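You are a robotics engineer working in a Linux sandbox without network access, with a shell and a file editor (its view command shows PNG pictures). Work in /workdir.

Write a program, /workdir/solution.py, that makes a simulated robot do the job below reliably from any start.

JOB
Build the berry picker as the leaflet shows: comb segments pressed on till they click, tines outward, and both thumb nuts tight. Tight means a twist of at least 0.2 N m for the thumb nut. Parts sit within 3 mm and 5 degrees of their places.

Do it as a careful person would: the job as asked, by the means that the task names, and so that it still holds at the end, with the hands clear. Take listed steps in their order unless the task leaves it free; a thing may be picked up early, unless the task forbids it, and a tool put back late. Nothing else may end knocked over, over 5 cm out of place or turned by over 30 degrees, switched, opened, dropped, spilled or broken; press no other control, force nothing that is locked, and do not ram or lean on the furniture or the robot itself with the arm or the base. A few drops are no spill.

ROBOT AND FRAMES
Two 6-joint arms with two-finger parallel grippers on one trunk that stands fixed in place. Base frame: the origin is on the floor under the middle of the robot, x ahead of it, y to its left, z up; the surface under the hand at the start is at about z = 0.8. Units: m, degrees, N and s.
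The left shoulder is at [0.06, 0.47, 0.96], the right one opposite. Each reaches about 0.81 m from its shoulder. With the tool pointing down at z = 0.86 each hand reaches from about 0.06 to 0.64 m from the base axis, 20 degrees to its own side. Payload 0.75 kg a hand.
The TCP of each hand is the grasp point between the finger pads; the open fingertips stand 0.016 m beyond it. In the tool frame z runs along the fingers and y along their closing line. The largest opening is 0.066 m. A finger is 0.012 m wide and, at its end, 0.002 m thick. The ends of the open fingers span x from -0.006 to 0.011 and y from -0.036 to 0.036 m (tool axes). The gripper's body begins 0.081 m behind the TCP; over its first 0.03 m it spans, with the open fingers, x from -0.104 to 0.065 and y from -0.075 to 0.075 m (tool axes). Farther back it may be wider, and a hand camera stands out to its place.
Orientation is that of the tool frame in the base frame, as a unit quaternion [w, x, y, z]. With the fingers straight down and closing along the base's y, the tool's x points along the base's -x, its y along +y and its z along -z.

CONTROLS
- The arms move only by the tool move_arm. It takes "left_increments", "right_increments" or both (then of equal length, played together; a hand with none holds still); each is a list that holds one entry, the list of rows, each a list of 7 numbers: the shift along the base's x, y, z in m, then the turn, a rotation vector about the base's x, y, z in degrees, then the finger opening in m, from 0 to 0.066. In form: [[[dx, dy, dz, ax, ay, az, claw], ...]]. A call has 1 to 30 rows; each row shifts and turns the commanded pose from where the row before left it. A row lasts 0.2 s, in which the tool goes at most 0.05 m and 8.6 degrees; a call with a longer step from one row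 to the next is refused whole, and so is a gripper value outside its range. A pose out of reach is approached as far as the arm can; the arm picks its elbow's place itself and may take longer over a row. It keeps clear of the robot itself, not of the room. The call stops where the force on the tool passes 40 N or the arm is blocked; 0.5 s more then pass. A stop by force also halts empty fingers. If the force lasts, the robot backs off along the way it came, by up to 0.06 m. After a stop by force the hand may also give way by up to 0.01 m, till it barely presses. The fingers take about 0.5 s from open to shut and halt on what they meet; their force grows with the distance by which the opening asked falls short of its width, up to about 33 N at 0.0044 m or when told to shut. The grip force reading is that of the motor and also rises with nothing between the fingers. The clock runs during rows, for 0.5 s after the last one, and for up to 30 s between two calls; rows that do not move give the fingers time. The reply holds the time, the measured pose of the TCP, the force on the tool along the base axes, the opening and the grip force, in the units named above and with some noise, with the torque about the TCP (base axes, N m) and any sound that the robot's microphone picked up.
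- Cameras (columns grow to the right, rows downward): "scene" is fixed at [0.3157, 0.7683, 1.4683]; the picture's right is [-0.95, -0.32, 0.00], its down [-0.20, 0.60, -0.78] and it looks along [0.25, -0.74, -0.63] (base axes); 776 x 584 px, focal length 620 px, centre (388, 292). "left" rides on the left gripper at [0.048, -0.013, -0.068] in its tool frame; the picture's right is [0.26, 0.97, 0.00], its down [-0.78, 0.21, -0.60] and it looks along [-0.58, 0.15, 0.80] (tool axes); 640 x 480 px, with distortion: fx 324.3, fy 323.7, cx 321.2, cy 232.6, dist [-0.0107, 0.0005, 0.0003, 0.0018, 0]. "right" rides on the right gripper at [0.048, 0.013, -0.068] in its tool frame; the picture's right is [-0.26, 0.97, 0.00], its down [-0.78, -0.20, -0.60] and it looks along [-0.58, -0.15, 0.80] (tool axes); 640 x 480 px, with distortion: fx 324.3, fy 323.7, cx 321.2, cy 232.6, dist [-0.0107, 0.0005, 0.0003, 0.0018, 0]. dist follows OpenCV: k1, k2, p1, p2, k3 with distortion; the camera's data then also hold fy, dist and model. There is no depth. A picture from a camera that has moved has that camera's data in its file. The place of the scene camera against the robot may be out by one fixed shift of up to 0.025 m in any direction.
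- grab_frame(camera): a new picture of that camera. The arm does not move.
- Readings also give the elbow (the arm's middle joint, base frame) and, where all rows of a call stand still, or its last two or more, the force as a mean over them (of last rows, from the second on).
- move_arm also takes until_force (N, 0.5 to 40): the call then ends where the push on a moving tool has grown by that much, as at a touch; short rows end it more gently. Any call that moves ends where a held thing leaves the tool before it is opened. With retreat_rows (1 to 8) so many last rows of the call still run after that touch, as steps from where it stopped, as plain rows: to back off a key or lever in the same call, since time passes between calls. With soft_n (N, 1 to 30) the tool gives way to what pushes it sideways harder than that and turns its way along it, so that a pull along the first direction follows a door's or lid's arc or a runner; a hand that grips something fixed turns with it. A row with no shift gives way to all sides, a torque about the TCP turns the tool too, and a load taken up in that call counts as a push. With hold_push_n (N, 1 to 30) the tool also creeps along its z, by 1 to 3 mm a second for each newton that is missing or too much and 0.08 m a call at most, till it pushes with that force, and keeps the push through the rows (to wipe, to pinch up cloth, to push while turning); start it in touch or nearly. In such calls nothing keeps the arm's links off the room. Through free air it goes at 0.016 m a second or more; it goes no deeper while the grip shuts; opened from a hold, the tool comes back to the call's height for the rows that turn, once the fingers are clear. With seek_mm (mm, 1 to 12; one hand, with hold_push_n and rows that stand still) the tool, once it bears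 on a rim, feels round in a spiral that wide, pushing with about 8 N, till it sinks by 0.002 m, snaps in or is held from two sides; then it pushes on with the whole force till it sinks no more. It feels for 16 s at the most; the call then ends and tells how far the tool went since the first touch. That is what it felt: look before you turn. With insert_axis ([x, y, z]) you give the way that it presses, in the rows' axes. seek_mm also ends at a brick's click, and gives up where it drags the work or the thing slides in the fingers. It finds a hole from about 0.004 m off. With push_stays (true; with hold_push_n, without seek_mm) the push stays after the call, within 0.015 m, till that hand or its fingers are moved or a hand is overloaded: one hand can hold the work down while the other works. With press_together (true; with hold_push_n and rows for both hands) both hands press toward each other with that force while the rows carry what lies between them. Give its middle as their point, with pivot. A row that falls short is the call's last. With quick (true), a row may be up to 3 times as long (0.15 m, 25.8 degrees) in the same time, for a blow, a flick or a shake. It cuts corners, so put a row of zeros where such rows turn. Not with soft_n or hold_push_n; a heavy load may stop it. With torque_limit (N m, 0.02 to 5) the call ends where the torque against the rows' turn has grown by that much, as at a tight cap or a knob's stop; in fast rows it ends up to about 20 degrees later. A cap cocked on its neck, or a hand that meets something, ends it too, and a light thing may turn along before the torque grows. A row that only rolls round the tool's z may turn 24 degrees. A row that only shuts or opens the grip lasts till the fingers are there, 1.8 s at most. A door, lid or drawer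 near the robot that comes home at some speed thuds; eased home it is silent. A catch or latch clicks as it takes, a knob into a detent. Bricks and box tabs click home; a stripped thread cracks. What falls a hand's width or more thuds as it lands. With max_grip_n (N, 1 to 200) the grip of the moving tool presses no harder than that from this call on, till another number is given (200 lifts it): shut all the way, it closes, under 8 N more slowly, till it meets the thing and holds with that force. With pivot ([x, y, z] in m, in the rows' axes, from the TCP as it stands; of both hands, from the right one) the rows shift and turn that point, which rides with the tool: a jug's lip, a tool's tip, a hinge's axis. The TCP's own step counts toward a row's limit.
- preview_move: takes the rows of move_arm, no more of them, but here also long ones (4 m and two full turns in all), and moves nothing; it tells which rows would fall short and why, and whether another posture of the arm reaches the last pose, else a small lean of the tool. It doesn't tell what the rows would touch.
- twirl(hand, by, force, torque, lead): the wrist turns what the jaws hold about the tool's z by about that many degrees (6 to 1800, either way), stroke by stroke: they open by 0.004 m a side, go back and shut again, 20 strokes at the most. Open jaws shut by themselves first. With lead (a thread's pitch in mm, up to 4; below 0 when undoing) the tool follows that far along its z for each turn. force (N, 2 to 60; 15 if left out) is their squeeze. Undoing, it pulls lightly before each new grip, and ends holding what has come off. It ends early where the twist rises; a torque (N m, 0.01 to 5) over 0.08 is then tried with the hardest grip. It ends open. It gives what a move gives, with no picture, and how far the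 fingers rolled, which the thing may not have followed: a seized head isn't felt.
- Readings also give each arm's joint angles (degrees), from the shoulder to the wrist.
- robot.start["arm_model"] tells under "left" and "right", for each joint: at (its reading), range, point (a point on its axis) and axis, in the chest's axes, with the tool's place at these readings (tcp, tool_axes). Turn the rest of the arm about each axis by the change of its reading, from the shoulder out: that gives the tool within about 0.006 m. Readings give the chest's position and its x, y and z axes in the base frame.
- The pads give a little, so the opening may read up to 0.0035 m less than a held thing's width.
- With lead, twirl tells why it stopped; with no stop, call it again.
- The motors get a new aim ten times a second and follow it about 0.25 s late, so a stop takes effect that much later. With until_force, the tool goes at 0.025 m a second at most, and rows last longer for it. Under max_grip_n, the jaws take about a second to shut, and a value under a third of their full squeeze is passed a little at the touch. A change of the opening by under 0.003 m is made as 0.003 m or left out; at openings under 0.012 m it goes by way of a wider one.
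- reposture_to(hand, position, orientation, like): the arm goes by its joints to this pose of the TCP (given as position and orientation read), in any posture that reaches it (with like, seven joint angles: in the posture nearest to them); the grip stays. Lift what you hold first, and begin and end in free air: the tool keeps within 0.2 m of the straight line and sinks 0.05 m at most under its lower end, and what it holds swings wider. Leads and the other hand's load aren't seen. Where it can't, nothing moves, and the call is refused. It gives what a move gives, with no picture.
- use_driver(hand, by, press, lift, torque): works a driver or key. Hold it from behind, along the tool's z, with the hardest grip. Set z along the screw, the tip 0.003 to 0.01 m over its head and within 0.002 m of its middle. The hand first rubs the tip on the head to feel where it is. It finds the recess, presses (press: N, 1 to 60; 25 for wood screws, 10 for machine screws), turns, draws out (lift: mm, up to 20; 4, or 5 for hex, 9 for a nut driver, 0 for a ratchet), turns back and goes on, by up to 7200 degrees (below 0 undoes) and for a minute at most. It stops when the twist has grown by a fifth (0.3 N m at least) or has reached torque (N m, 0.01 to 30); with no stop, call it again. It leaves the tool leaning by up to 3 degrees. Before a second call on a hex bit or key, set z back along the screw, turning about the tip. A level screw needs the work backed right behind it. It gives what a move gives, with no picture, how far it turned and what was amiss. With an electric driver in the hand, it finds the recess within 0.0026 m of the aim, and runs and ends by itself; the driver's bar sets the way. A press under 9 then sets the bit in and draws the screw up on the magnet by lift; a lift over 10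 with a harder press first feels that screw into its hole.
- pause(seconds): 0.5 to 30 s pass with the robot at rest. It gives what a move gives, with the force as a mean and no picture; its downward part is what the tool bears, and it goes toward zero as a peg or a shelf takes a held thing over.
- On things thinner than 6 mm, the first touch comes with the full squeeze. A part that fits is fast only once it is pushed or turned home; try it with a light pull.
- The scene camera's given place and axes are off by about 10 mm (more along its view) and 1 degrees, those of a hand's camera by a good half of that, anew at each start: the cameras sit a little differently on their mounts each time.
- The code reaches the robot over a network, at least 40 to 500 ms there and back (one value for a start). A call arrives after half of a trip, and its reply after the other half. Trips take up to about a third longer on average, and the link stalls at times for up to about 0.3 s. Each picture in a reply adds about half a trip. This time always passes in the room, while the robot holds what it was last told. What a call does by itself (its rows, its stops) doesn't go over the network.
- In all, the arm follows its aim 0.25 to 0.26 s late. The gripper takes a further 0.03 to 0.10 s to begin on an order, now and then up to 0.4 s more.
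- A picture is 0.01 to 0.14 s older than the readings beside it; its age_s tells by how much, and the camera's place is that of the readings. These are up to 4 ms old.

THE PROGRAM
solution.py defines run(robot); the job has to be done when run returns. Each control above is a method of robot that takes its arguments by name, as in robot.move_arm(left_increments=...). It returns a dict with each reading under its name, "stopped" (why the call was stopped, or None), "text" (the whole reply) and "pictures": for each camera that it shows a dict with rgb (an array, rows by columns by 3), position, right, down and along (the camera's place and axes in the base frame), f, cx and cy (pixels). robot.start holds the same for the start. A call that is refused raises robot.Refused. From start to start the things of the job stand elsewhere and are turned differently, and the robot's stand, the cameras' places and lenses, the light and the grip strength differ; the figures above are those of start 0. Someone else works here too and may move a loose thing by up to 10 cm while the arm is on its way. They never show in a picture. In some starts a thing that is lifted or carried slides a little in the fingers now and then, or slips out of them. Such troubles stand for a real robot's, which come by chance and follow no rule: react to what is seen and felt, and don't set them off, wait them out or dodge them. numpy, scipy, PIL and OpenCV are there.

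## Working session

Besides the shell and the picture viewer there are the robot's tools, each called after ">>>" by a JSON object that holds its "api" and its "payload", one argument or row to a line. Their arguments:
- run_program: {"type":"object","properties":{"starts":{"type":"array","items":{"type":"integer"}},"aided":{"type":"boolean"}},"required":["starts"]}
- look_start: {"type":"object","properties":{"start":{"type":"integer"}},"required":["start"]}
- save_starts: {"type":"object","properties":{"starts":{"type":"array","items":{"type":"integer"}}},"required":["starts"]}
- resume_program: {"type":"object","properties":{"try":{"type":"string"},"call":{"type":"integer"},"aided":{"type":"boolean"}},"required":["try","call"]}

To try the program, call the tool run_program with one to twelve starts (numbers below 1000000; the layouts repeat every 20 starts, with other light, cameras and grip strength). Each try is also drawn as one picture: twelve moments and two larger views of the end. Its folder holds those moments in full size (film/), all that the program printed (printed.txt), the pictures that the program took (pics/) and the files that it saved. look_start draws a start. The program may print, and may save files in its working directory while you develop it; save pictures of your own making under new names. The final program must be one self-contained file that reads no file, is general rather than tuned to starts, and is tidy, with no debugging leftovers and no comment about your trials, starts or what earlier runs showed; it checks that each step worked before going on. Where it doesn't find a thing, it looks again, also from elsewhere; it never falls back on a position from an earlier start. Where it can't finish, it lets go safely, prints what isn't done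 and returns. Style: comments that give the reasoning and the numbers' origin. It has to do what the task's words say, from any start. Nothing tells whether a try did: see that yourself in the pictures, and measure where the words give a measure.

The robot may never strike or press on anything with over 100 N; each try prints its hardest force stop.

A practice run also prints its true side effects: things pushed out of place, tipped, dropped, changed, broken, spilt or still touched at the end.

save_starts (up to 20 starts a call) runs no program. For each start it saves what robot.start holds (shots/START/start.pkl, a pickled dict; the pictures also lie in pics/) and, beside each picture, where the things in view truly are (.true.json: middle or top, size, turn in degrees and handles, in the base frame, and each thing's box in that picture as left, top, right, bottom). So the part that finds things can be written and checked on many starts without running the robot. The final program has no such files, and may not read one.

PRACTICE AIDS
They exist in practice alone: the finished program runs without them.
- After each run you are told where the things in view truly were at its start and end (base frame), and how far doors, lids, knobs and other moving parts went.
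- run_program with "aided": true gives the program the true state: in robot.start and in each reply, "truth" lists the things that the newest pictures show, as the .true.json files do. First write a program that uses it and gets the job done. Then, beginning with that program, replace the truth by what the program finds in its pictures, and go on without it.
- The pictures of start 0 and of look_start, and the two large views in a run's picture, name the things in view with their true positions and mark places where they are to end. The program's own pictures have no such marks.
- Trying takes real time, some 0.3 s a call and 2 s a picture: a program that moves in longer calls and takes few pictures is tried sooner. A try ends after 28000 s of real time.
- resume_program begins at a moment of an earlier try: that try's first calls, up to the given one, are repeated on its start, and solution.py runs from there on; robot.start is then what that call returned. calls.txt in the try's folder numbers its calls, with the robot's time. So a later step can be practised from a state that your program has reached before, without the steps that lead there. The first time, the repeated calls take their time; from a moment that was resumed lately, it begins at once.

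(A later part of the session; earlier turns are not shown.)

```bash
cd /workdir && cat src/h_act.py
```

```text
# ---------------------------------------------------------------------------
# Handling: picking, putting down, building in and tightening.
# ---------------------------------------------------------------------------
RAMP, HOVER = 17 * MM, 5 * MM       # above an entry: where the slide down begins, and its last halt
# A nut slides onto its rod till it is 6 mm above the plate; the thread is M6.
NUT_TRAVEL, NUT_PITCH = 6 * MM, 1 * MM
NUT_LIFT = 1.5 * MM                 # keeps the leaning fingertips off the plate
NUT_PUSH = 3                        # N, so that the thread catches and the floor stays put
# N m: a twist that stands out from the joints' friction, the 0.2 asked for with a margin for
# that friction, and about the most that the pads pass on before they slip.
SEATING_TWIST, TIGHT_TWIST, FULL_TWIST = 0.14, 0.26, 0.32


class Handler(Bench):
    def squeeze(self, arm, opening):
        arm.grip = min(round(opening, 3), OPEN)
        arm.send([arm.aim] * 2)

    def has_hold(self, arm, grasp):
        """The pads give, so the opening reads up to 3.5 mm less than the part's width."""
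        return -4 * MM < arm.gap - grasp.width < 2 * MM

    def take_hold(self, part, carry):
        """Looks at a part from two heights, comes down on it and shuts the fingers."""
        arm, grasp = carry.arm, carry.grasp
        tool = carry.start @ grasp.T
        in_part = inv(part.T) @ tool
        arm.grip = OPEN
        self.go(arm, raised(arm, arm.joints_for(tool), tool[2, 3] + 55 * MM))
        self.sight_loose(arm, arm.photo(), part, 4.0)
        arm.grip = grasp.opening
        arm.line(arm.ramp(part.T @ in_part, TIP)(20 * MM), shift=10 * MM, rest=2)
        tool = self.sight_loose(arm, arm.photo(), part, 1.5) @ in_part
        # Tines and a lying gate are only 4 to 5 mm high, so the tips feel for the board. Both are
        # to reach it, although the gate slopes by some 3 degrees on its axle.
        feels = grasp.price > MAKESHIFT or (part.kind == 'gate' and rest_of(part).quarters)
        if feels and abs(tool[2, 1]) < 5 * DEG:
            level = rot(np.cross(Z, tool[:3, 1]) * tool[2, 1]) @ tool[:3, :3]
            tool = pose(apply(tool, TIP) - level @ TIP - Z * 1.5 * MM, level)
        ramp = arm.ramp(tool, TIP)
        arm.poise(ramp, 20 * MM)
        arm.step_down(ramp, 8 * MM)
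        say('   hover', between(ramp(8 * MM), arm.tool) / SC)
        arm.adapt(ramp(8 * MM))
        arm.step_down(ramp, 0)
        say('   at part', between(ramp(0), arm.tool) / SC)
        if arm.tool[2, 3] - tool[2, 3] > 4 * MM:
            raise Missing(part, 'is not met by the fingers as it should be')
        if feels:
            arm.push(2.5, TIP)
        self.squeeze(arm, 0.0)
        say('   gap', arm.gap, grasp.width)
        if not self.has_hold(arm, grasp):
            self.squeeze(arm, max(grasp.opening, arm.gap + 8 * MM))
            raise Missing(part, 'is not between the fingers')
        # The pads have drawn the part into their middle and turned it square to them.
        pads = pose(apply(inv(grasp.T), grasp.point))
        slid = between(pads, inv(arm.tool) @ tool @ pads) * (1, 0, 1, 0, 1, 0)
        arm.load, arm.carry, arm.pressed = part, carry, False
        arm.hold = arm.taken = nudge(pads, slid) @ inv(grasp.T @ pads)

    def lift(self, arm, rise):
        """Straight up; a held part that is on the picker comes clear of all its pegs."""
        if arm.load and room(arm.load.shape, arm.tool @ arm.hold, [self.floor, *self.built()]) < 10 * MM:
            clear = (SEATS[arm.load.kind][0][2] + WAYS_IN[arm.load.kind][0][1]) * MM
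            rise = max(rise, clear - apply(arm.tool @ arm.hold, arm.load.shape.hull)[:, 2].min())
        if rise > 0:
            arm.line(shifted(arm.tool, Z * rise), shift=6 * MM, rest=2)

    def pick(self, part, carry):
        say('carry', part.kind, carry.arm.name, round(carry.cost, 1), 'lean', carry.grasp.lean, carry.start[:3, 3], carry.end[:3, 3])
        self.take_hold(part, carry)
        self.lift(carry.arm, STOPOVER_RISE)
        self.sight_load(carry.arm, carry.arm.photo())

    def let_go(self, arm):
        self.squeeze(arm, arm.gap + 11 * MM)
        arm.line(shifted(arm.tool, Z * 40 * MM), shift=8 * MM)

    def drag(self, arm, way):
        """Slides what the fingers grip over the board, bearing on it lightly.
        Returns the shift and turn that the hand has made."""
        before = arm.tool
        arm.line(shifted(before, way - Z * 3 * MM), shift=6 * MM, rest=2)
        arm.relax()
        say('   DRAG', way / MM, (arm.tool[:3, 3] - before[:3, 3]) / MM)
        return flat(*arm.tool[:2, 3], 0, yaw_of(arm.tool @ inv(before))) @ flat(*-before[:2, 3], 0)

    def touch(self, arm, tool, corner):
        """Sets the shut fingertips down on something."""
        self.squeeze(arm, 0.0)
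        ramp = arm.ramp(tool, corner)
        arm.poise(ramp, RAMP)
        arm.ease_down(ramp, RAMP, -2 * MM)

    def push_out(self, part):
        """A part that no hand can grip where it lies is pushed into the open by the fingertips."""
        way, (arm, tool, corner) = plan_pushing(self.arms, part, self.board, self.besides(part), self.chance)
        say('DRAW OUT', part.kind, arm.name, apply(tool, corner) / MM, way / MM)
        arm.grip = 0.02
        self.go(arm, arm.joints_for(shifted(tool, Z * STOPOVER_RISE)))
        self.touch(arm, tool, corner)
        arm.push(2.5, corner)
        arm.bear_along(arm.joints_for(glide(arm.tool, shifted(arm.tool, way), 5 * MM)), 2.5, corner)
        say('   PUSHED TO', apply(arm.tool, corner) / MM, arm.reply[arm.name + '_wrist_force'])
        arm.relax()
        arm.line(shifted(arm.tool, -tool[:3, 2] * 15 * MM), shift=5 * MM)
        self.lift(arm, 30 * MM)
        self.find_again(part)

    def check_reach(self, arm, tool):
        """A part that has turned in the fingers may call for a pose that the plan did not foresee."""
        q = arm.joints_for(tool)
        too_near = arm_room(arm, q, round(arm.gap, 3), self.besides()) < -3 * MM
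        if too_near or q[2] < ELBOW_LEAST - 6 * DEG or q[4] > PITCH_MOST or abs(q[5]) > ROLL_MOST:
            raise Trouble('the %s sits too crooked in the fingers' % arm.load.kind)

    def put_down(self, arm, T, anyhow=False):
        """Sets the held part down at T. With anyhow it lets go also where the part is borne too
        early, and leaves it to be examined."""
        part = arm.load
        self.check_reach(arm, T @ inv(arm.hold))
        self.go(arm, arm.joints_for(shifted(T @ inv(arm.hold), Z * STOPOVER_RISE)))
        self.sight_load(arm, arm.photo())
        tool = T @ inv(arm.hold)
        self.check_reach(arm, tool)
        ramp = arm.ramp(tool, TIP)
        arm.poise(ramp, RAMP)
        arm.ease_down(ramp, RAMP, -3 * MM)
        say('   put down', between(tool, arm.tool) / SC)
        if arm.tool[2, 3] - tool[2, 3] > 6 * MM and not anyhow:
            raise Trouble('the %s meets something before it is down' % part.kind)
        arm.relax()
        reached = arm.tool @ arm.hold
        part.T = pose(np.r_[reached[:2, 3], T[2, 3]], rot(Z * yaw_of(reached @ inv(T))) @ T[:3, :3])
        part.lost, arm.load = anyhow, None
        self.let_go(arm)

    def set_aside(self, arm):
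        """Puts the held part on whatever free spot suits the way it sits in the fingers."""
        for rest in rests_of(arm.load.kind):
            spots, prices = free_spots(rest, self.board.T, self.besides() + self.spaces())
            spots = (spots[:, None] @ twins(arm.load.kind)[:None if rest.quarters else 1]).reshape(-1, 4, 4)
            tools = spots @ inv(arm.hold)
            costs = (strain(arm, tools, 85 * DEG) + 5 * np.repeat(prices, len(spots) // max(len(prices), 1))
                     + 3 * np.linalg.norm(tools[:, :3, 3] - arm.tool[:3, 3], axis=1) + self.chance.random(len(spots)))
            for i in np.argsort(costs)[:min(np.isfinite(costs).sum(), 500)]:
                if arm_room(arm, arm.joints_for(tools[i]), round(arm.gap + 12 * MM, 3), self.besides()) > 0:
                    return self.put_down(arm, spots[i], anyhow=True)
        raise Trouble('there is no place to put the %s down' % arm.load.kind)

    def gauge(self, arm, seat, sure=False):
        """Looks at the held part and the floor in one picture, so that the arm's errors drop out.
        Returns the tool's pose that brings the part to its seat. Down among its like a part may not
        stand out, so it has to be seen only if sure is set."""
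        picture = arm.photo()
        if not self.sight_load(arm, picture) and sure:
            raise Trouble('the %s is not to be seen in the fingers' % arm.load.kind)
        return self.sight_floor(arm, picture) @ seat @ inv(arm.hold)

    def holds_fast(self, arm):
        """Tries a comb with a light pull. One that is on its studs takes the floor along, and is set down again."""
        low = arm.tool
        arm.relax()
        arm.line(shifted(low, Z * 18 * MM), shift=6 * MM, rest=2)
        picture, shape, A = arm.photo(), self.assembly(), adjoint(arm.carry.seat)
        stays, follows = (self.sight(arm, picture, shape, T, doubt, [self.floor, *self.built()]).score for T, doubt in (
            (self.floor.T, lying_doubt(self.floor.T, 3, 1.5)),
            (arm.tool @ inv(low) @ self.floor.T, A @ spread(2, (1.5, 5, 1.5)) @ A.T)))
        say('   TUG stays %.2f follows %.2f' % (stays, follows))
        if follows > max(stays, FAIR_FIT):
            arm.line(low, shift=4 * MM, rest=2)
            return True
        return False

    def press_for_click(self, arm, point):
        """Presses ever harder, as a push fit takes up to 25 N; tells whether it has clicked."""
        for force in range(12, 29, 4):
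            if arm.clicked or not arm.push(force, point):
                break
            say('   push', force, apply(arm.tool, point) / MM, arm.reply[arm.name + '_wrist_force'], brief(arm.reply))
        return arm.clicked

    def press_on_top(self, comb):
        """For a comb that is on its studs but has not clicked: fingers that hold it by its ends may
        catch on its neighbour, so the shut fingers press on its top."""
        short = 5 * MM      # where a comb stops before it clicks
        top = apply(comb.T, Z * (comb.shape.high[2] + short))
        touch = plan_touch(self.arms, [top], self.besides(comb))
        if not touch:
            raise Trouble('no finger gets at the top of the comb')
        arm, tool, corner = touch
        on_floor, arm.grip, arm.clicked = inv(self.floor.T) @ tool, OPEN, False
        self.go(arm, arm.joints_for(shifted(tool, Z * STOPOVER_RISE)))
        tool = self.sight_floor(arm, arm.photo()) @ on_floor
        self.touch(arm, tool, corner)
        comb.fast = self.press_for_click(arm, corner) or apply(arm.tool - tool, corner)[2] < 1.5 * MM - short
        say('   ON TOP', arm.name, comb.fast, apply(arm.tool - tool, corner) / MM)
        arm.relax()
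        self.lift(arm, 40 * MM)
        if not comb.fast:
            raise Trouble('the comb does not click')

    def press_home(self, arm, seat, seated):
        """Takes a part that is threaded on all the way down; tells whether it has got there."""
        kind, point = arm.load.kind, apply(arm.hold, arm.carry.grasp.point)
        if kind == 'comb':
            if not (self.press_for_click(arm, point) or self.holds_fast(arm)):
                raise Trouble('the comb has missed its studs')
            return True
        above = arm.tool[2, 3] - seated[2, 3]
        if kind != 'nut':
            arm.ease_down(arm.ramp(shifted(seated, Z * above), TIP), 0, -above - 4 * MM)
        say('   seat', (arm.tool[:3, 3] - seated[:3, 3]) / MM, arm.reply[arm.name + '_wrist_force'], brief(arm.reply))
        if kind != 'gate':
            arm.push(5, point)
        off = apply(arm.tool - self.gauge(arm, seat), point)
        say('   SEATED', kind, off / MM)
        return off[2] < 3.5 * MM + NUT_TRAVEL * (kind == 'nut')

    def thread(self, arm, seat, seated, stage):
        """Brings the held part's holes over their pegs and a few mm down onto them, at its last
        stage all the way. seated is the tool's pose for the seat; its latest figure is returned."""
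        kind = arm.load.kind
        entry, points = (np.array(figures) * MM for figures in ENTRIES[kind][stage])
        # Combs stand 1 mm apart, so each comes down aslant from its free side.
        neighbours = [p.seat[:2, 3] for p in self.built() if p.kind == kind == 'comb']
        drift = self.floor.T[:2, :2] @ unit(seat[:2, 3] - np.mean(neighbours, 0)) / 4 if neighbours else (0, 0)

        def ramp():
            middle = apply(arm.hold, points.mean(0))
            return arm.ramp(shifted(seated, Z * entry + offset), middle, drift, 0 if stage else 0.03 * DEG)

        def miss(height):
            return apply(arm.tool @ arm.hold, points) - apply(ramp()(height) @ arm.hold, points)

        # A comb that has missed is soon askew in the fingers, and is better taken anew.
        for attempt in range(3 if kind == 'comb' else 6):
            # After two misses the aim spirals outward; the pegs' tips guide a hole from 1.5 mm off.
            offset = rot(Z * 2.4 * attempt) @ X * 0.7 * MM * np.sqrt(max(attempt - 1, 0))
            for loop in range(4):
                self.check_reach(arm, seated)
                arm.poise(ramp(), RAMP)
                arm.step_down(ramp(), HOVER)
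                arm.adapt(ramp()(HOVER))
                say('   hover', miss(HOVER).mean(0) / MM, rotvec(arm.tool @ inv(ramp()(HOVER))) / DEG)
                if loop and miss(HOVER)[:, 2].mean() > 8 * MM:
                    raise Trouble('the %s is held up on its way in' % kind)
                seated = self.gauge(arm, seat)
                off = miss(HOVER)
                say('   miss', (off / MM).round(1).tolist())
                if np.linalg.norm(off[:, :2], axis=1).max() < 1.3 * MM and -2.5 * MM < off[:, 2].min() < 8 * MM:
                    break
            arm.step_down(ramp(), 0)
            arm.ease_down(ramp(), 0, -6 * MM)
            arm.pressed = True
            for force in (6, 9) if kind == 'comb' else (3,):     # a comb's holes are a close fit
                if miss(0)[:, 2].mean() > -3.5 * MM:
                    arm.push(force, apply(arm.hold, points.mean(0)))
            say('   ENTRY', kind, attempt, 'loops', loop + 1, 'sunk', (-miss(0) / MM).round(1).tolist(), arm.reply[arm.name + '_wrist_force'], brief(arm.reply))
            # On the pegs' tips a part sinks by about 1 mm; once it is on them, by 4 mm or more.
            *aside, height = miss(0).mean(0)
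            is_on = height < -2.5 * MM
            if kind == 'comb':
                is_on = arm.clicked or (is_on and np.hypot(*aside) < 2.5 * MM) or self.holds_fast(arm)
            elif is_on:
                # The hand also sinks when the part turns in the fingers, which only a picture tells.
                seated = self.gauge(arm, seat)
                say('   CHECK', (-miss(0) / MM).round(1).tolist())
                is_on = miss(0)[:, 2].max() < -1.8 * MM and miss(0)[:, 2].mean() < -3 * MM
            if is_on and (stage + 1 < len(ENTRIES[kind]) or self.press_home(arm, seat, seated)):
                return seated
        raise Trouble('the %s does not go on' % kind)

    def build_in(self, arm, place):
        """Brings the held part to its place on the floor and presses it home."""
        kind, seat = arm.load.kind, arm.carry.seat
        twin, arm.clicked = inv(place) @ seat, False
        self.check_reach(arm, self.floor.T @ seat @ inv(arm.hold))
        self.go(arm, arm.joints_for(way_in(kind, self.floor.T @ place, twin @ inv(arm.hold))[0]))
        seated = self.gauge(arm, seat, sure=True)
        if len(WAYS_IN[kind]) > 1:
            self.check_reach(arm, seated)
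            way = way_in(kind, seated @ arm.hold @ inv(twin), twin @ inv(arm.hold))
            arm.anchor(arm.aim_for(arm.joints_for(way[0]), np.zeros(6)))
            for T in way:
                arm.line(T, shift=6 * MM, turn=4 * DEG, rest=2)
                say('   way in', between(T, arm.tool) / SC, arm.reply[arm.name + '_wrist_force'])
        for stage in range(len(ENTRIES[kind])):
            seated = self.thread(arm, seat, seated, stage)
        if kind != 'gate':
            arm.relax()

    def inspect(self, arm, part):
        """Checks that a part which the hand has let go of sits within 3 mm and 5 degrees of its seat."""
        # From between the fingers the gate is seen edge on, so it is looked at from the front.
        picture = part.kind == 'gate' and self.look_aslant(arm, 0.16, 45, 62, apply(part.T, Z * 0.04)) or arm.photo()
        guess = arm.expect(picture.q, self.sight_floor(arm, picture) @ part.seat)
        if part.kind == 'comb':     # its click tells
            return
        others = self.in_the_way(arm, picture, part.shape, guess, [part])
        play = spread((0.7, 2.0 if part.kind == 'gate' else 0.7, 0.7), 0.7)
        home, off = (fit(picture, part.shape, guess, doubt, others) for doubt in (play, spread((1.5, 1.5, 5), 3)))
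        way = between(guess, off.T)
        say('   INSPECT', part.kind, '%.2f %.2f n%d' % (home.score, off.score, home.count), between(guess, home.T) / SC, way / SC)
        far = np.linalg.norm(apply(off.T - guess, part.shape.middle)) > 3 * MM or np.linalg.norm(way[3:]) > 5 * DEG
        if max(home.score, off.score) < FAIR_FIT or (far and off.score > home.score + 0.2):
            part.seat, part.T = None, nudge(part.T, way)
            raise Missing(part, 'does not sit in its place')

    def tighten(self, nut):
        """Runs a nut down its rod in long strokes, then pulls it tight in a short one."""
        seat = pose(np.r_[nut.seat[:2, 3], SEATS['nut'][0][2] * MM])
        plan = plan_strokes(self.arms, self.floor.T @ shifted(seat, Z * NUT_LIFT), self.besides(nut))
        if plan is None:
            raise Trouble('no hand can turn the nut')
        arm, grasp, first, last = plan
        say('strokes', arm.name, grasp.lean, first / DEG, last / DEG)
        point, floor, began = apply(inv(grasp.T), grasp.point), self.floor.T, self.floor.T
        short = (first + last) / 2 + np.linspace(17.5, -17.5, 8) * DEG
        angle = short[0]

        def path(end, rise=0.0):
            """Joint angles for a swing from the present angle. The hand follows the nut only half
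            of its way down, so that it ends well clear of the plate."""
            nonlocal angle
            height = NUT_LIFT + (nut.seat[2, 3] - seat[2, 3]) / 2 + rise
            angles, angle = np.linspace(angle, end, int(abs(end - angle) / (7.5 * DEG)) + 2)[1:], end
            return arm.joints_for(np.array([floor @ seat @ flat(0, 0, height, a) @ grasp.T for a in angles]))

        def turn_to(end, push):
            """Returns the twist about the rod. It is taken from the moment about the tool's own
            axis, as the last joint has the least friction."""
            qs = path(end)
            if not arm.bear_along(qs, push, point):
                raise Trouble('the hand was stopped at the nut')
            axis = arm.chain(arm.q)[:3, 2]
            say('      turn %.0f tool %.2f up %.2f' % (end / DEG, arm.reply[arm.name + '_moment'] @ axis / axis[2], arm.reply[arm.name + '_moment'][2]), arm.gap, arm.reply[arm.name + '_wrist_force'], between(arm.tool_at(qs[-1]), arm.tool) / SC)
            return arm.reply[arm.name + '_moment'] @ axis / axis[2]

        def stroke(angles, enough):
            """Grips, turns through the angles till the twist is enough, and lets go. Returns the twist."""
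            nonlocal floor
            arm.follow(path(angles[0], 1 * MM), rest=0)
            arm.anchor(arm.aims_along(path(angle))[0])
            floor = self.sight_floor(arm, arm.photo())
            nut_report(self, arm)
            if abs(between(began, floor)[5]) > 8 * DEG:
                raise Missing(self.floor, 'has turned with the nut')
            arm.grip = 0.0
            arm.follow(path(angle), rest=0)
            if not self.has_hold(arm, grasp):
                raise Trouble('the fingers missed the nut')
            peak = 0.0
            for end in angles[1:]:
                nut.turns += (angle - end) / (2 * np.pi)
                peak = max(peak, turn_to(end, NUT_PUSH) - idle)
                if peak > enough:
                    break
            say('   STROKE total %.2f peak %.2f' % (nut.turns, peak), arm.reply[arm.name + '_gripper_force'], brief(arm.reply))
            nut.seat = shifted(seat, Z * max(NUT_TRAVEL - nut.turns * NUT_PITCH, 0))
            arm.relax()
            self.squeeze(arm, NUT_OPENING)
            return peak

        arm.grip = NUT_OPENING
        self.go(arm, path(angle, 35 * MM)[0])
        floor = self.sight_floor(arm, arm.photo())
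        arm.line(arm.tool_at(path(angle, 4 * MM)[0]), shift=8 * MM, rest=0)
        arm.anchor(arm.aims_along(path(angle))[0])
        idle = np.mean([turn_to(end, 0) for end in short[1:7]][1:])     # what the open hand reads
        twist, pulls = 0.0, 0
        while nut.turns < 9 and pulls < 5:
            if twist > SEATING_TWIST:
                twist = stroke(short, FULL_TWIST)
                pulls += twist > SEATING_TWIST
                if twist > TIGHT_TWIST:
                    nut.fast = True
                    print('The thumb nut is tight, at about %.2f N m.' % twist)
                    nut_report(self, arm)
                    self.lift(arm, 40 * MM)
                    return self.sight_floor(arm, arm.photo())    # the last pull may have turned the picker
            else:
                # For the last two turns the twist is read every 20 degrees.
                pieces = 1 if nut.turns < 4 else round((first - last) / (20 * DEG))
                twist = stroke(np.linspace(first, last, pieces + 1), SEATING_TWIST)
        raise Trouble('the nut does not get tight')

    def gate_offset(self, gate):
        """How far the gate hangs off the middle, as seen from the front, under the handle plate.
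        In the shade there a middling fit counts too, once a second look agrees with it."""
        target = apply(gate.T, Z * 30 * MM)
        arm, eye, offsets = self.arm_for(target), self.floor.T[:3, :3] @ (-0.13, 0, 0.1), []
        for _ in range(4):
            picture = self.look(arm, target, eye + self.chance.uniform(-0.01, 0.01, 3))
            if not picture:
                continue
            guess = arm.expect(picture.q, self.sight_floor(arm, picture) @ gate.seat)
            found = fit(picture, SHAPES['flap'], guess, spread((1.2, 2, 0.1), (0.2, 1, 0.3)))
            note('GATE', found, between(guess, found.T))
            report(self)
            depth, offset = between(guess, found.T)[:2]
            if found.score > FAIR_FIT and abs(depth) < 4.5 * MM and abs(offset) < 6 * MM:
                if found.score > GOOD_FIT + 0.1 or any(abs(offset - other) < 0.6 * MM for other in offsets):
                    return offset
                offsets.append(offset)
        raise Trouble('the gate is not to be made out')

    def push_axle(self, gate, y):
        """Pushes an end of the gate's axle inward with a corner of the shut fingertips, till that is at y."""
        side = np.sign(y)
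        turn, corner = rot(-X * side * 45 * DEG) @ rot(-Z * side * 90 * DEG) @ DOWN, TIP - X * 5 * MM
        home = pose(apply(gate.seat, Z * 48.5 * MM + Y * y) - turn @ corner, turn)
        arm = min(self.arms, key=lambda arm: strain(arm, self.floor.T @ home))
        beside, arm.grip = shifted(home, Y * side * 12 * MM), OPEN
        self.go(arm, arm.joints_for(self.floor.T @ shifted(beside, (Y * side * 20 + Z * 40) * MM)))
        floor = self.sight_floor(arm, arm.photo())
        self.squeeze(arm, 0.0)
        ramp = arm.ramp(floor @ beside, corner)
        arm.poise(ramp, RAMP)
        arm.step_down(ramp, 0)
        say('   BESIDE', arm.name, apply(inv(floor) @ arm.tool, corner) / MM)
        arm.line(floor @ home, shift=3 * MM, rest=2)
        say('   FLUSH', apply(inv(floor) @ arm.tool, corner) / MM, arm.reply[arm.name + '_wrist_force'])
        arm.line(floor @ beside, shift=5 * MM)
        self.lift(arm, 50 * MM)

    def settle_gate(self, gate):
        """While the nuts are turned, the gate starts to swing and creeps along its axle, where it has
        over 3 mm of play either way. A push to just past the middle puts an end to both."""
        reach = 67.2 * MM       # the leaning tips meet a centred axle at about 68 mm
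        offset = self.gate_offset(gate)
        for _ in range(5):
            self.push_axle(gate, np.copysign(reach, offset))
            before, offset = offset, self.gate_offset(gate)
            centred = abs(offset) < 1.8 * MM
            if centred and abs(offset - before) > 0.4 * MM:
                gate.fast = True
                return print('The gate hangs %.1f mm off the middle.' % abs(offset / MM))
            too_far = not centred and offset * before < 0
            reach += 0.5 * MM if too_far else -0.5 * MM
        raise Trouble('the gate hangs off the middle')
```

```bash
cd /workdir && cat src/i_job.py src/z_run.py; cat w/final.py; cat w/r16.py
```

```text
# ---------------------------------------------------------------------------
# The job: the leaflet's steps, each tried till it has worked.
# ---------------------------------------------------------------------------
# Where the floor suits both arms best (base frame), and from how far off that makes no odds.
HANDY, NEAR_ENOUGH = np.array([0.385, -0.035, 0.8]), 0.055
ATTEMPTS = 9
STOPOVER_COST = 2.5


class Builder(Handler):
    rack_drawn = False

    def handy_place(self):
        """Where the floor is to be slid, if it lies at the edge of the arms' reach."""
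        way = apply(self.arms[0].footing(), HANDY) * (1, 1, 0)
        return pose(unit(way) * np.clip(np.linalg.norm(way) - NEAR_ENOUGH, 0, 0.1))

    def spaces(self):
        """The room that the picker takes up: where it is, and on the way that it has yet to slide."""
        way = glide(self.floor.T, self.handy_place(), 40 * MM, np.pi) if self.free_seats('bar') else []
        return [Part('space', T) for T in (self.floor.T, *way)]

    def intruders(self):
        return [p for p in self.loose() if room(p.shape, p.T, self.spaces()) < 4 * MM]

    def blockers(self, kind, seat):
        way = [self.floor.T @ seat, *way_in(kind, self.floor.T @ seat)]
        return [p for p in self.loose() if min(room(SHAPES[kind], T, [p]) for T in way) < 4 * MM]

    def station(self, part):
        return Station(part.kind, part.T, self.besides(part))

    def shift(self, part, carry):
        self.pick(part, carry)
        self.put_down(carry.arm, carry.end)

    def tidy(self, kind, seat):
        """Rights what has fallen over, and moves away what lies where the picker needs room.
        Parts of the kind that comes next may stay there, unless they block each other's way."""
        for _ in range(12):
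            blocking = self.blockers(kind, seat)
            may_stay = [p for p in self.loose(kind) if p not in blocking or [p] == blocking]
            plans = itertools.chain(
                ((p, plan_righting(self.arms, self.station(p), self.board.T, self.spaces()))
                 for p in self.loose() if rest_of(p).quarters),
                ((p, plan_stopover(self.arms, self.station(p), None, self.board.T, self.spaces())[1])
                 for p in blocking + self.intruders() if p not in may_stay))
            plan = next((plan for plan in plans if plan[1]), None)
            if plan is None:
                return
            say('TIDY')
            self.shift(*plan)

    def plan_step(self, kind, seat):
        """The handiest part for a seat, its next carry, and whether that ends at the seat."""
        parts = [p for p in self.loose(kind) if kind == 'gate' or not rest_of(p).quarters]
        best, plan = np.inf, None
        for group in (self.blockers(kind, seat), self.intruders(), parts):
            for part in [p for p in parts if p in group]:
                start, rest = self.station(part), rest_of(part)
                turn = LAID_FLAT if rest.quarters else np.eye(4)
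                end = Station(kind, self.floor.T @ seat @ turn, start.parts, way_in(kind, self.floor.T @ seat, turn))
                carry = plan_carry(self.arms, start, end, best)
                if carry:
                    best, plan = carry.cost, (part, carry, True)
                if best > STOPOVER_COST and not (kind == 'gate' and carry):     # the gate stands on a narrow edge
                    cost, carry = plan_stopover(self.arms, start, end, self.board.T, self.spaces(),
                                                best - STOPOVER_COST, rest)
                    if carry:
                        best, plan = cost + STOPOVER_COST, (part, carry, False)
            if plan:
                break
        return plan

    def draw_rack_nearer(self):
        """The back may stand out of reach; then its rack is drawn in by the gate, which stands in
        front of it. Just once and by 35 mm, as nothing may end 5 cm out of place."""
        gates = [p for p in self.loose('gate') if room(p.shape, p.T, [q for q in self.parts if q.kind == 'rack']) < 0]
        carry = gates and not self.rack_drawn and plan_carry(self.arms, self.station(gates[0]), self.station(gates[0]))
        if not carry:
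            return False
        arm = carry.arm
        self.take_hold(gates[0], carry)
        self.rack_drawn, arm.load, at = True, None, gates[0].T[:3, 3]
        moved = self.drag(arm, unit((apply(arm.footing(), arm.shoulder) - at) * (1, 1, 0)) * 35 * MM)
        for part in self.parts:
            if part.kind in ('rack', 'back', 'gate') and np.linalg.norm(part.T[:3, 3] - at) < 0.08:
                part.T = moved @ part.T
        self.let_go(arm)
        return True

    def seat_load(self, arm, seat):
        """Builds the held part in. While the hand has the floor by it, that is slid nearer."""
        self.build_in(arm, seat)
        way = self.handy_place()[:3, 3] - self.floor.T[:3, 3]
        slide = self.free_seats('bar') and np.linalg.norm(way) > 20 * MM and not self.intruders()
        part, arm.load = arm.load, None
        part.fast = part.kind == 'comb' and arm.clicked
        part.seat = shifted(seat, Z * NUT_TRAVEL * (part.kind == 'nut'))
        part.T = self.floor.T @ part.seat
        if slide:
            self.move_floor(self.drag(arm, way) @ self.floor.T)
        self.let_go(arm)
        self.inspect(arm, part)

    def fill_seat(self, kind, seat):
        """Builds in the handiest part of a kind, by way of a free spot if need be."""
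        for _ in range(5):
            for arm in self.arms:
                if arm.load:
                    return self.seat_load(arm, seat)
            if not self.loose(kind):
                self.survey()
            self.tidy(kind, seat)
            plan = self.plan_step(kind, seat)
            if plan is None:
                # A push would only topple a thin part that stands.
                lying = [p for p in self.loose(kind) if kind not in SLOTS or tilt_of(p.T) > 15 * DEG]
                if lying:
                    self.push_out(lying[0])
                elif not (kind == 'back' and self.loose(kind) and self.draw_rack_nearer()):
                    raise Trouble('no %s can be brought to its place' % kind)
                continue
            part, carry, direct = plan
            if not direct:
                self.shift(part, carry)
                continue
            carry.seat = inv(self.floor.T) @ carry.end
            if kind == 'lid':
                # The plate will hide the picker from the hand's camera, so the empty hand looks first.
                carry.arm.grip = OPEN
                self.go(carry.arm, carry.arm.joints_for(way_in(kind, carry.end, carry.grasp.T)[0]))
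                self.sight_floor(carry.arm, carry.arm.photo())
            self.pick(part, carry)
        raise Trouble('the %s gets no nearer to its place' % kind)

    def withdraw(self):
        """Takes the hands straight up from the work."""
        for arm in self.arms:
            if not arm.load and arm.grip < 0.01:
                self.squeeze(arm, arm.gap + 12 * MM)
            self.lift(arm, min(0.04, 0.15 - arm.tool[2, 3]))

    def empty_hands(self):
        for arm in self.arms:
            if arm.load:
                self.set_aside(arm)

    def recover(self, attempt):
        """Clears up after a mishap and finds what is lost; every third time it takes stock anew.
        If merely the floor has moved, the held part stays in the hand."""
        self.withdraw()
        keep = attempt == 1 and self.floor.lost
        if self.floor.lost:
            self.find_floor_again()
        if not keep:
            self.empty_hands()
        for part in [p for p in self.parts if p.lost]:
            self.find_again(part)
        if attempt % 3 == 0:
            self.parts = [p for p in self.parts if p not in self.loose()]
            self.survey()

    def persist(self, done, step, *arguments):
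        """Tries a step till it is done, each time in other postures if there are any."""
        for arm in self.arms:
            arm.shunned = []
        for attempt in range(ATTEMPTS):
            try:
                if attempt:
                    self.recover(attempt)
                if not done():
                    step(*arguments)
                return
            except Trouble as trouble:
                print('Trying again:', trouble)
                for arm in self.arms:
                    arm.shunned.append(arm.q)
                on_trouble(self)
        raise Trouble('a step has gone wrong %d times' % ATTEMPTS)

    def build(self):
        fasten = dict(comb=self.press_on_top, nut=self.tighten)
        for kind in SEATS:
            for seat in self.free_seats(kind):
                count = len(self.built())
                self.persist(lambda: len(self.built()) > count, self.fill_seat, kind, seat)
                print('In its place:', NAMES[kind])
                report(self); checkpoint(self, kind)
                for part in self.built():
                    if part.kind in fasten and not part.fast:
                        self.persist(lambda: part.fast, fasten[part.kind], part)
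                        report(self); checkpoint(self, 'fast')
        gate = next(p for p in self.built() if p.kind == 'gate')
        self.persist(lambda: gate.fast, self.settle_gate, gate)

    def undone(self):
        doubts = dict(comb='has not clicked', nut='is not tight', gate='may hang off the middle')
        counts = {kind: len(self.free_seats(kind)) for kind in SEATS}
        return (['%d x %s not built in' % (count, NAMES[kind]) for kind, count in counts.items() if count]
                + ['a %s %s' % (NAMES[p.kind], doubts[p.kind])
                   for p in self.built() if p.kind in doubts and not p.fast])

    def lower_and_release(self, arm):
        """The last resort: down till something bears the held part, so that it does not fall."""
        for _ in range(30):
            height = arm.tool[2, 3]
            arm.line(shifted(arm.tool, -Z * 12 * MM), shift=4 * MM, rest=2)
            if height - arm.tool[2, 3] < 3 * MM:
                break
        arm.load.T, arm.load = arm.tool @ arm.hold, None
        self.let_go(arm)

    def hands_clear(self):
        """Puts down what is still held, and takes both hands away from the work."""
        for attempt in range(4):
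            try:
                self.withdraw()
                for arm in self.arms:
                    if arm.load:
                        (self.set_aside if attempt < 2 else self.lower_and_release)(arm)
                for arm in self.arms:
                    self.travel(arm, arm.park)
                return
            except Trouble as trouble:
                print('While clearing the hands:', trouble)


def run(robot):
    builder = Builder(robot)
    try:
        builder.get_ready()
        builder.build()
    except Exception as error:      # whatever it is, the hands have to let go safely
        print('Giving up:', error)
    builder.hands_clear()
    undone = builder.undone()
    print('Not done: ' + '; '.join(undone) if undone else 'The berry picker is built.')
import ast, glob, re
src = open('/workdir/src/y_head.txt').read() + '\n\n\n'.join(open(f).read().strip('\n') for f in sorted(glob.glob('/workdir/src/[a-z]_*.py'))) + '\n'
DEV = {'say', 'note', 'report', 'checkpoint', 'nut_report', 'on_trouble'}
def dev(s): return isinstance(s, ast.Expr) and isinstance(s.value, ast.Call) and getattr(s.value.func, 'id', None) in DEV
drop = set()
for n in ast.walk(ast.parse(src)):
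    if dev(n): drop |= set(range(n.lineno, n.end_lineno + 1))
L = src.split('\n')
for i in drop: assert re.match(r'\s*((if .*|else): )?(%s)\(' % '|'.join(DEV), L[i - 1]), L[i - 1]
out = '\n'.join(l for i, l in enumerate(L, 1) if i not in drop).replace('Refused as e:', 'Refused:')
out = re.sub(r'\n{4,}', '\n\n\n', out)
ast.parse(out)
open(__import__('sys').argv[1], 'w').write(out)
print(len(out.split('\n')), 'lines; too long:', [i for i, l in enumerate(out.split('\n'), 1) if len(l) > 120])


PLANS = ['comb ' * 6 + s for s in ('bar side! side back! gate!', 'bar side side! back! gate!', 'bar! side! side back! gate!')]
class Dropper(Builder):
    want = None
    def take_hold(s, part, carry):
        Builder.take_hold(s, part, carry)
        if s.want == part.kind:
            s.want = None; s.robot.drop = [carry.arm.name, int(s.dice.integers(4, 19)), round(carry.arm.gap + .01, 3)]; print('WILL DROP', s.robot.drop)

@quiet
def run(robot):
    robot = Tap(robot); n = int(os.getcwd().split('start')[-1])
    try:
        if robot.start['time_s'] > 0: b = auto_restore(Dropper, robot)
        else:
            b = BENCH[0] = Dropper(robot); print(time.strftime('%H:%M:%S'))
            b.get_ready(); b.dice = np.random.default_rng(n); b.todo = PLANS[n % 3].split()
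            robot.grab_frame(camera='scene'); b.truth0 = robot.truth_now
            b.F = [F for c in robot.calls for F in truths(c['r'].get('truth') or [], 'picker floor')][0]
            checkpoint(b, 'ready')
        while b.todo and len(robot.calls) < 1100:
            kind = b.todo[0].strip('!'); b.want = kind if '!' in b.todo[0] else b.want; b.todo[0] = kind; b.troubles = 0
            count = len(b.built()); print('STEP', kind)
            b.persist(lambda: len(b.built()) > count, b.fill_seat, kind, b.free_seats(kind)[0])
            b.todo.pop(0); report(b); checkpoint(b, kind)
        print('ALL DONE' if not b.todo else 'LEFT %s' % b.todo)
    except (Trouble, SystemExit) as e: print('END', e)
    b.hands_clear()
```

```bash
cd /workdir && cat w/dev.py | head -150; cat w/r15.py; cat w/chk040.py; cat w/lg.sh
```

```text
# ---------------- development helpers (not in the final program) ----------------
import pickle, os, time
np.set_printoptions(precision=2, suppress=True, linewidth=200)
SC = np.r_[[MM] * 3, [DEG] * 3]
class Tap:
    """logs all calls"""
    def __init__(s, robot):
        s.r = robot; s.start = robot.start; s.Refused = robot.Refused; s.calls = []; s.truth = {}; s.tag = ''
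        s.note(robot.start)
    def note(s, r):
        if r.get('truth'): s.truth_now = r['truth']
    def __getattr__(s, name):
        f = getattr(s.r, name)
        def g(**kw):
            if name == 'move_arm' and s.__dict__.get('drop') and s.drop[0] + '_increments' in kw:
                for row in kw[s.drop[0] + '_increments'][0]:
                    s.drop[1] -= 1
                    if -3 <= s.drop[1] < 0: row[6] = s.drop[2]
                if s.drop[1] < 0:
                    print('DROPPED ON PURPOSE'); s.drop = None
                    rows = list(kw.values())[0][0]; rows += [[0, 0, 0, 0, 0, 0, 0.0]] * min(4, 30 - len(rows))
            r = f(**kw); s.note(r)
            s.calls.append(dict(name=name, kw=kw, tag=s.tag, r={k: ({c: {a: b for a, b in p.items() if a != 'rgb'} for c, p in v.items()} if k == 'pictures' else v) for k, v in r.items()}))
            return r
        return g
def true_pose(t):
    n = t['name']; T = flat(*t['centre'], (t.get('yaw', 0) + 90) * DEG)
    off = {'picker floor': (0, 0, -47), 'comb segment': (38.5, 0, -9), 'clamp bar': (0, 0, -14), 'picker side': (0, 0, -31), 'picker back': (0, 0, -31),
           'berry gate': (0, 0, -26), 'handle plate': (0, 0, -26), 'thumb nut': (0, 0, -8)}.get(n, (0, 0, -9))
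    return T @ pose(np.array(off) * MM)
def truths(tr, name): return [true_pose(t) for t in tr if t['name'] == name]
def brief(r):
    return ' | '.join(l for l in r['text'].split('\n') if not any(k in l for k in ('_position', '_orientation', '_moment', 'joint angles', '_elbow', 'chest ', 'joints allow', '_gripper_force', '_finger_gap', '_wrist_force', '_mean force')))
KIND={'comb segment':'comb','clamp bar':'bar','picker side':'side','picker back':'back','berry gate':'gate','handle plate':'lid','thumb nut':'nut','picker floor':'floor'}
def say(*a): print(*a)
def note(name, f, step): print('   fit %s %.2f n%d/%d' % (name, f.score, f.firm, f.count), (step / SC).round(1))
PICS = []
_photo = Arm.photo
def _p(s):
    p = _photo(s); b = BENCH[0]
    d = dict(p.__dict__); d.update(rgb=cv2.imencode('.png', p.rgb.astype(np.uint8), [cv2.IMWRITE_PNG_COMPRESSION, 1])[1], smooth=None, claimed=None, free=np.packbits(p.free), camera=None, errors=s.errors, base=s.base, arm=s.name, tool=s.tool_at(p.q), lens=s.lens(), call=len(s.robot.calls) + CALL0[0],
        hold=(s.load.kind, s.hold) if s.load else None, parts=[(x.kind, x.T, x.seat) for x in b.parts if x is not s.load], truth=getattr(s.robot, 'truth_now', None))
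    with open('pics%02d.pkl' % (len(PICS) // 45), 'ab') as f: pickle.dump(d, f)
    PICS.append(1); print('  [pic %d call %d]' % (len(PICS) - 1, d['call']))
    return p
Arm.photo = _p
BENCH = [None]; CALL0 = [0]
def checkpoint(b, tag=''):
    n = len(b.robot.calls) + CALL0[0]
    st = dict(n=n, arms=[{k: v for k, v in a.__dict__.items() if k not in ('robot', 'load', 'carry')} for a in b.arms], load=[b.parts.index(a.load) if a.load else None for a in b.arms],
              parts=[{k: v for k, v in p.__dict__.items() if k != 'shape'} for p in b.parts], extra={k: v for k, v in b.__dict__.items() if k not in ('robot', 'arms', 'parts', 'floor', 'board')})
    pickle.dump(st, open('ck_%d.pkl' % n, 'wb')); print('CHECKPOINT', n, tag, time.strftime('%H:%M:%S'), 'cpu %.0f' % time.process_time(), 't', b.arms[0].reply['time_s'], b.arms[1].reply['time_s'])
def restore(cls, robot, path):
    st = pickle.load(open('/workdir/runs/' + path, 'rb')); b = cls.__new__(cls); b.robot = robot; b.parts = []; b.arms = []; CALL0[0] = st['n']
    for d in [d for d in st['parts'] if d['kind'] in SHAPES]:
        p = Part(d['kind'], d['T']); p.__dict__.update(d); b.parts.append(p)
    for d, l in zip(st['arms'], st['load']):
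        a = Arm.__new__(Arm); a.shunned = []; a.carry = None; a.__dict__.update(d); a.robot = robot; a.load = None if l is None else b.parts[l]; b.arms.append(a)
    b.floor = b.parts[0]; b.board = [p for p in b.parts if p.kind == 'board'][0]; b.__dict__.update(st['extra']); BENCH[0] = b
    return b
def true_layout(b, i):
    import json
    T = {}
    for c in ['scene', 'left', 'right']:
        for t in json.load(open(f'/workdir/shots/{i}/pics/000_{c}.true.json'))['things']: T[(t['name'], tuple(t['centre']))] = t
    F = truths(T.values(), 'picker floor')[0]; b.F = F
    b.parts += [Part(KIND[t['name']], inv(F) @ true_pose(t)) for t in T.values() if t['name'] in KIND and t['name'] != 'picker floor']
    b.board = Part('board', flat(.02, 0, 0))
    b.parts += [b.board, Part('surroundings', flat(.02, 0, 0))] + [Part('rack', p.T @ SLOTS[p.kind]) for p in b.parts if p.kind in SLOTS]
    return F
def report(b):
    tr = getattr(b.robot, 'truth_now', [])
    F = truths(tr, 'picker floor')
    if F: print('TRUTH floor', between(b.F, F[0])[[0, 1, 5]] / SC[[0, 1, 5]], [(KIND[t['name']], *(between(F[0], true_pose(t))[[0, 1, 2]] / MM).round(1).tolist(), round(yaw_of(inv(F[0]) @ true_pose(t)) / DEG), t['tilt']) for t in tr if t['name'] in KIND and t['name'] != 'picker floor' and np.abs(between(F[0], true_pose(t))[:2]).max() < .08])

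def quiet(f):
    """the tool's reply shows the tail of the prints, so they go to a file of their own"""
    def run(robot):
        import sys, traceback
        out = sys.stdout; sys.stdout = open('log.txt', 'w', buffering=1)
        try: f(robot)
        except Exception: traceback.print_exc(file=sys.stdout)
        finally:
            sys.stdout = out; print(''.join(open('log.txt').readlines()[-3:])[-500:])
    return run

def auto_restore(cls, robot):
    import glob
    s = os.getcwd().split('start')[-1]
    for f in sorted(glob.glob(f'/workdir/runs/*_start{s}/ck_*.pkl'), reverse=True):
        n = f.split('ck_')[-1][:-4]
        try: L = [l.split() for l in open(os.path.dirname(f) + '/calls.txt')]
        except OSError: continue
        if any(l[0] == n and abs(float(l[1]) - robot.start['time_s']) < .06 for l in L):
            print('restored', f); return restore(cls, robot, f.split('runs/')[1])
    raise SystemExit('no checkpoint')

def nut_report(b, arm):
    tr = getattr(b.robot, 'truth_now', [])
    print('      truth', [(t['centre'], t['yaw'], t['tilt']) for t in tr if t['name'] == 'thumb nut' and t['centre'][2] > .85], [(t['centre'][:2], t['yaw']) for t in tr if t['name'] == 'picker floor'])


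def on_trouble(b):
    b.robot.grab_frame(camera='scene')
    print('TRUE', [(KIND.get(t['name'], t['name']), *(apply(inv(b.F), t['centre']) / MM).round().tolist(), t.get('yaw'), t.get('tilt')) for t in b.robot.truth_now if t['name'] in KIND or 'block' in t['name']] if hasattr(b, 'F') else '')
    checkpoint(b, 'trouble')
    b.troubles = getattr(b, 'troubles', 0) + 1
    if b.troubles > 7: raise SystemExit('too many troubles')




@quiet
def run(robot):
    robot = Tap(robot)
    b = BENCH[0] = Builder(robot); print(time.strftime('%H:%M:%S'))
    res = []
    try:
        b.get_ready()
        robot.grab_frame(camera='scene'); b.truth0 = robot.truth_now
        b.F = [F for c in robot.calls for F in truths(c['r'].get('truth') or [], 'picker floor')][0]
        checkpoint(b, 'ready')
        if os.getcwd().endswith('2018'):
            for seat in b.free_seats('comb'):
                count = len(b.built())
                b.persist(lambda: len(b.built()) > count, b.fill_seat, 'comb', seat); checkpoint(b, 'comb')
            res.append(len(b.built()))
        else:
            for k in range(5):
                part = b.loose('comb')[k]
                st = b.station(part); want = (-30, -50, -70, -30, -50)[k] * MM
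                st.barred = np.array([g.price < MAKESHIFT or abs(g.point[0] - want) > MM or (k > 2 and abs(g.lean) < 20) for g in grasps_of('comb')])
                carry = plan_stopover(b.arms, st, None, b.board.T, b.spaces() + [part])[1]
                if not carry: res.append('noplan'); continue
                try:
                    b.shift(part, carry)
                    robot.grab_frame(camera=carry.arm.name)
                    t = min([t for t in robot.truth_now if t['name'] == 'comb segment'], key=lambda t: np.linalg.norm((inv(b.F) @ true_pose(t) - part.T)[:3, 3]))
                    print('RESULT', k, carry.grasp.lean, between(part.T, inv(b.F) @ true_pose(t)) / SC, t['tilt']); res.append('ok')
                except Trouble as e:
                    print('RESULT', k, carry.grasp.lean, 'TROUBLE', e); res.append(str(e)); on_trouble(b); b.recover(1)
    except (Trouble, SystemExit) as e: print('END', e)
    b.hands_clear()
    print(res)
import numpy as np, json, glob, cv2
# bar, side, side, gate, lid, 6 combs, 2 nuts : (x,y mm, yaw)
D={
1001:"386 -62 -86;444 -120 -86;436 2 -86;410 -60 93;451 -58 94;351 -110 -86;349 -92 -86;344 -20 -86;345 -38 -86;347 -56 -86;348 -74 -86;447 3;455 -119",
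1002:"364 -38 -93;414 -102 -94;421 20 -93;387 -39 87;429 -42 -93;326 -27 -93;325 -45 -93;324 -63 -93;323 -81 -93;327 9 -93;326 -9 -93;426 -103;432 19",
1003:"368 -43 -92;424 17 -92;420 -106 -92;393 -44 88;433 -45 88;329 -69 -92;331 3 -92;329 -51 -92;328 -87 -92;330 -33 -92;330 -15 -92;432 -107;436 16",
1004:"371 -42 -91;423 -105 -92;427 18 -91;396 -41 88;436 -43 89;331 -87 -91;332 -51 -91;332 -69 -91;333 -15 -91;333 3 -91;332 -33 -91;438 18;435 -105",
1005:"384 -48 102;423 23 -78;449 -96 -78;407 -42 102;448 -34 -78;355 -100 -78;344 -48 -78;348 -65 -78;336 -12 -78;351 -83 -78;340 -30 -78;435 26;460 -95",
1008:"365 -34 -91;418 -97 -91;420 26 -91;389 -35 88;430 -36 89;325 -79 -91;326 -61 -91;327 -7 -91;327 11 -91;326 -25 -91;326 -43 -91;431 26;429 -97",
1010:"399 -4 -88;456 -62 -88;451 61 -87;424 -3 -88;464 0 -88;360 4 -88;361 -14 -88;358 40 -88;359 22 -88;361 -32 -88;362 -50 -88;462 61;467 -62",
1011:"368 -30 -85;416 37 -85;426 -86 -86;392 -28 95;433 -23 95;333 -77 -85;330 -41 -85;327 -6 -85;332 -59 -85;325 12 -85;329 -23 -85;438 -85;428 38",
1013:"355 22 91;410 -38 -89;408 85 -88;379 21 91;421 24 91;317 -23 -89;317 13 -89;317 -5 -89;316 49 -89;316 31 -89;315 67 -89;419 85;422 -38",
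1015:"389 29 -109;460 70 -109;421 -46 -110;412 19 -109;451 8 71;343 16 -109;367 84 -109;337 -1 -109;361 67 -109;349 33 -109;355 50 -109;471 66;431 -51",
1017:"386 -11 92;441 -71 -88;438 52 -88;409 -11 -89;451 -9 91;348 -39 -89;347 -3 -89;346 33 -89;348 -57 -89;347 -21 -89;346 15 -89;450 52;453 -71",
1019:"371 -42 -88;427 -101 -88;423 22 -88;395 -39 92;437 -39 -88;334 -88 -88;334 -70 -88;332 -34 -88;332 -16 -88;333 -52 -88;331 2 -88;435 22;439 -101"}
N=['bar','side','side','gate','lid']+['comb']*6+['nut']*2; tiles=[]
for s,t in D.items():
    R=[list(map(float,x.split())) for x in t.split(';')]; P=np.array([r[:2] for r in R])
    cy=np.argsort(np.argsort(P[5:11,1])); sg=lambda i,j:np.sign(P[i,1]-P[j,1])*61.5
    M=np.array([(-54,0),(0,sg(1,2)),(0,sg(2,1)),(-30,0),(11.5,0)]+[(-92.5,(k-2.5)*18) for k in cy]+[(11.5,sg(11,12)),(11.5,sg(12,11))])
    p,m=P[:,0]+1j*P[:,1],M[:,0]+1j*M[:,1]; k=np.arange(5,13)
    r=((p[k]-p[k].mean())*np.conj(m[k]-m[k].mean())).sum(); r/=abs(r)
    e=(p-p[k].mean())/r+m[k].mean()-m; yaw=np.degrees(np.angle(r))
    ye=[abs((x[2]+90-yaw+90)%180-90) for x in R[:11]]
    print(s,'turn %.0f'%yaw,'gate %.1f %.1f'%(e[3].real,e[3].imag),'others max %.1f'%np.abs(np.delete(e,3)).max(),'yaw max %.1f'%max(ye))
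    best=None
    for f in sorted(glob.glob(f'runs/040_start{s}/pics/*.json'),key=lambda f:int(f.split('/')[-1].split('_')[0])):
        if 'true' in f or 'scene' in f: continue
        j=json.load(open(f)); c=np.array(j['position'])*1000
        if 990<c[2]<1040 and 40<np.hypot(*(c[:2]-P[3]))<120:
            im=cv2.imread(f[:-5]+'.png'); a=im.astype(float)+12
            red=(a[...,2]/a[...,1]>1.7).mean(); ye=((a[...,1]/a[...,0]>2)).mean()
            if red>.04 and ye>.005: best=im; break
    tile=cv2.resize(best[:330,100:540],(330,248)) if best is not None else np.zeros((248,330,3),np.uint8)
    cv2.putText(tile,str(s),(4,18),0,.6,(255,255,255),2); tiles.append(tile)
cv2.imwrite('w/a.png',np.vstack([np.hstack(tiles[i:i+4]) for i in (0,4,8)]))
#!/bin/bash
grep "carry\|REFIND\|REFUSED\|ENTRY\|SEATED\|push\|SLID\|   seat\|CHECK\|END\|Error\|NOT SEEN\|gap\|way in\|TRUTH\|^[A-Z]" /workdir/runs/$1/log.txt | cut -c1-${2:-190}
```

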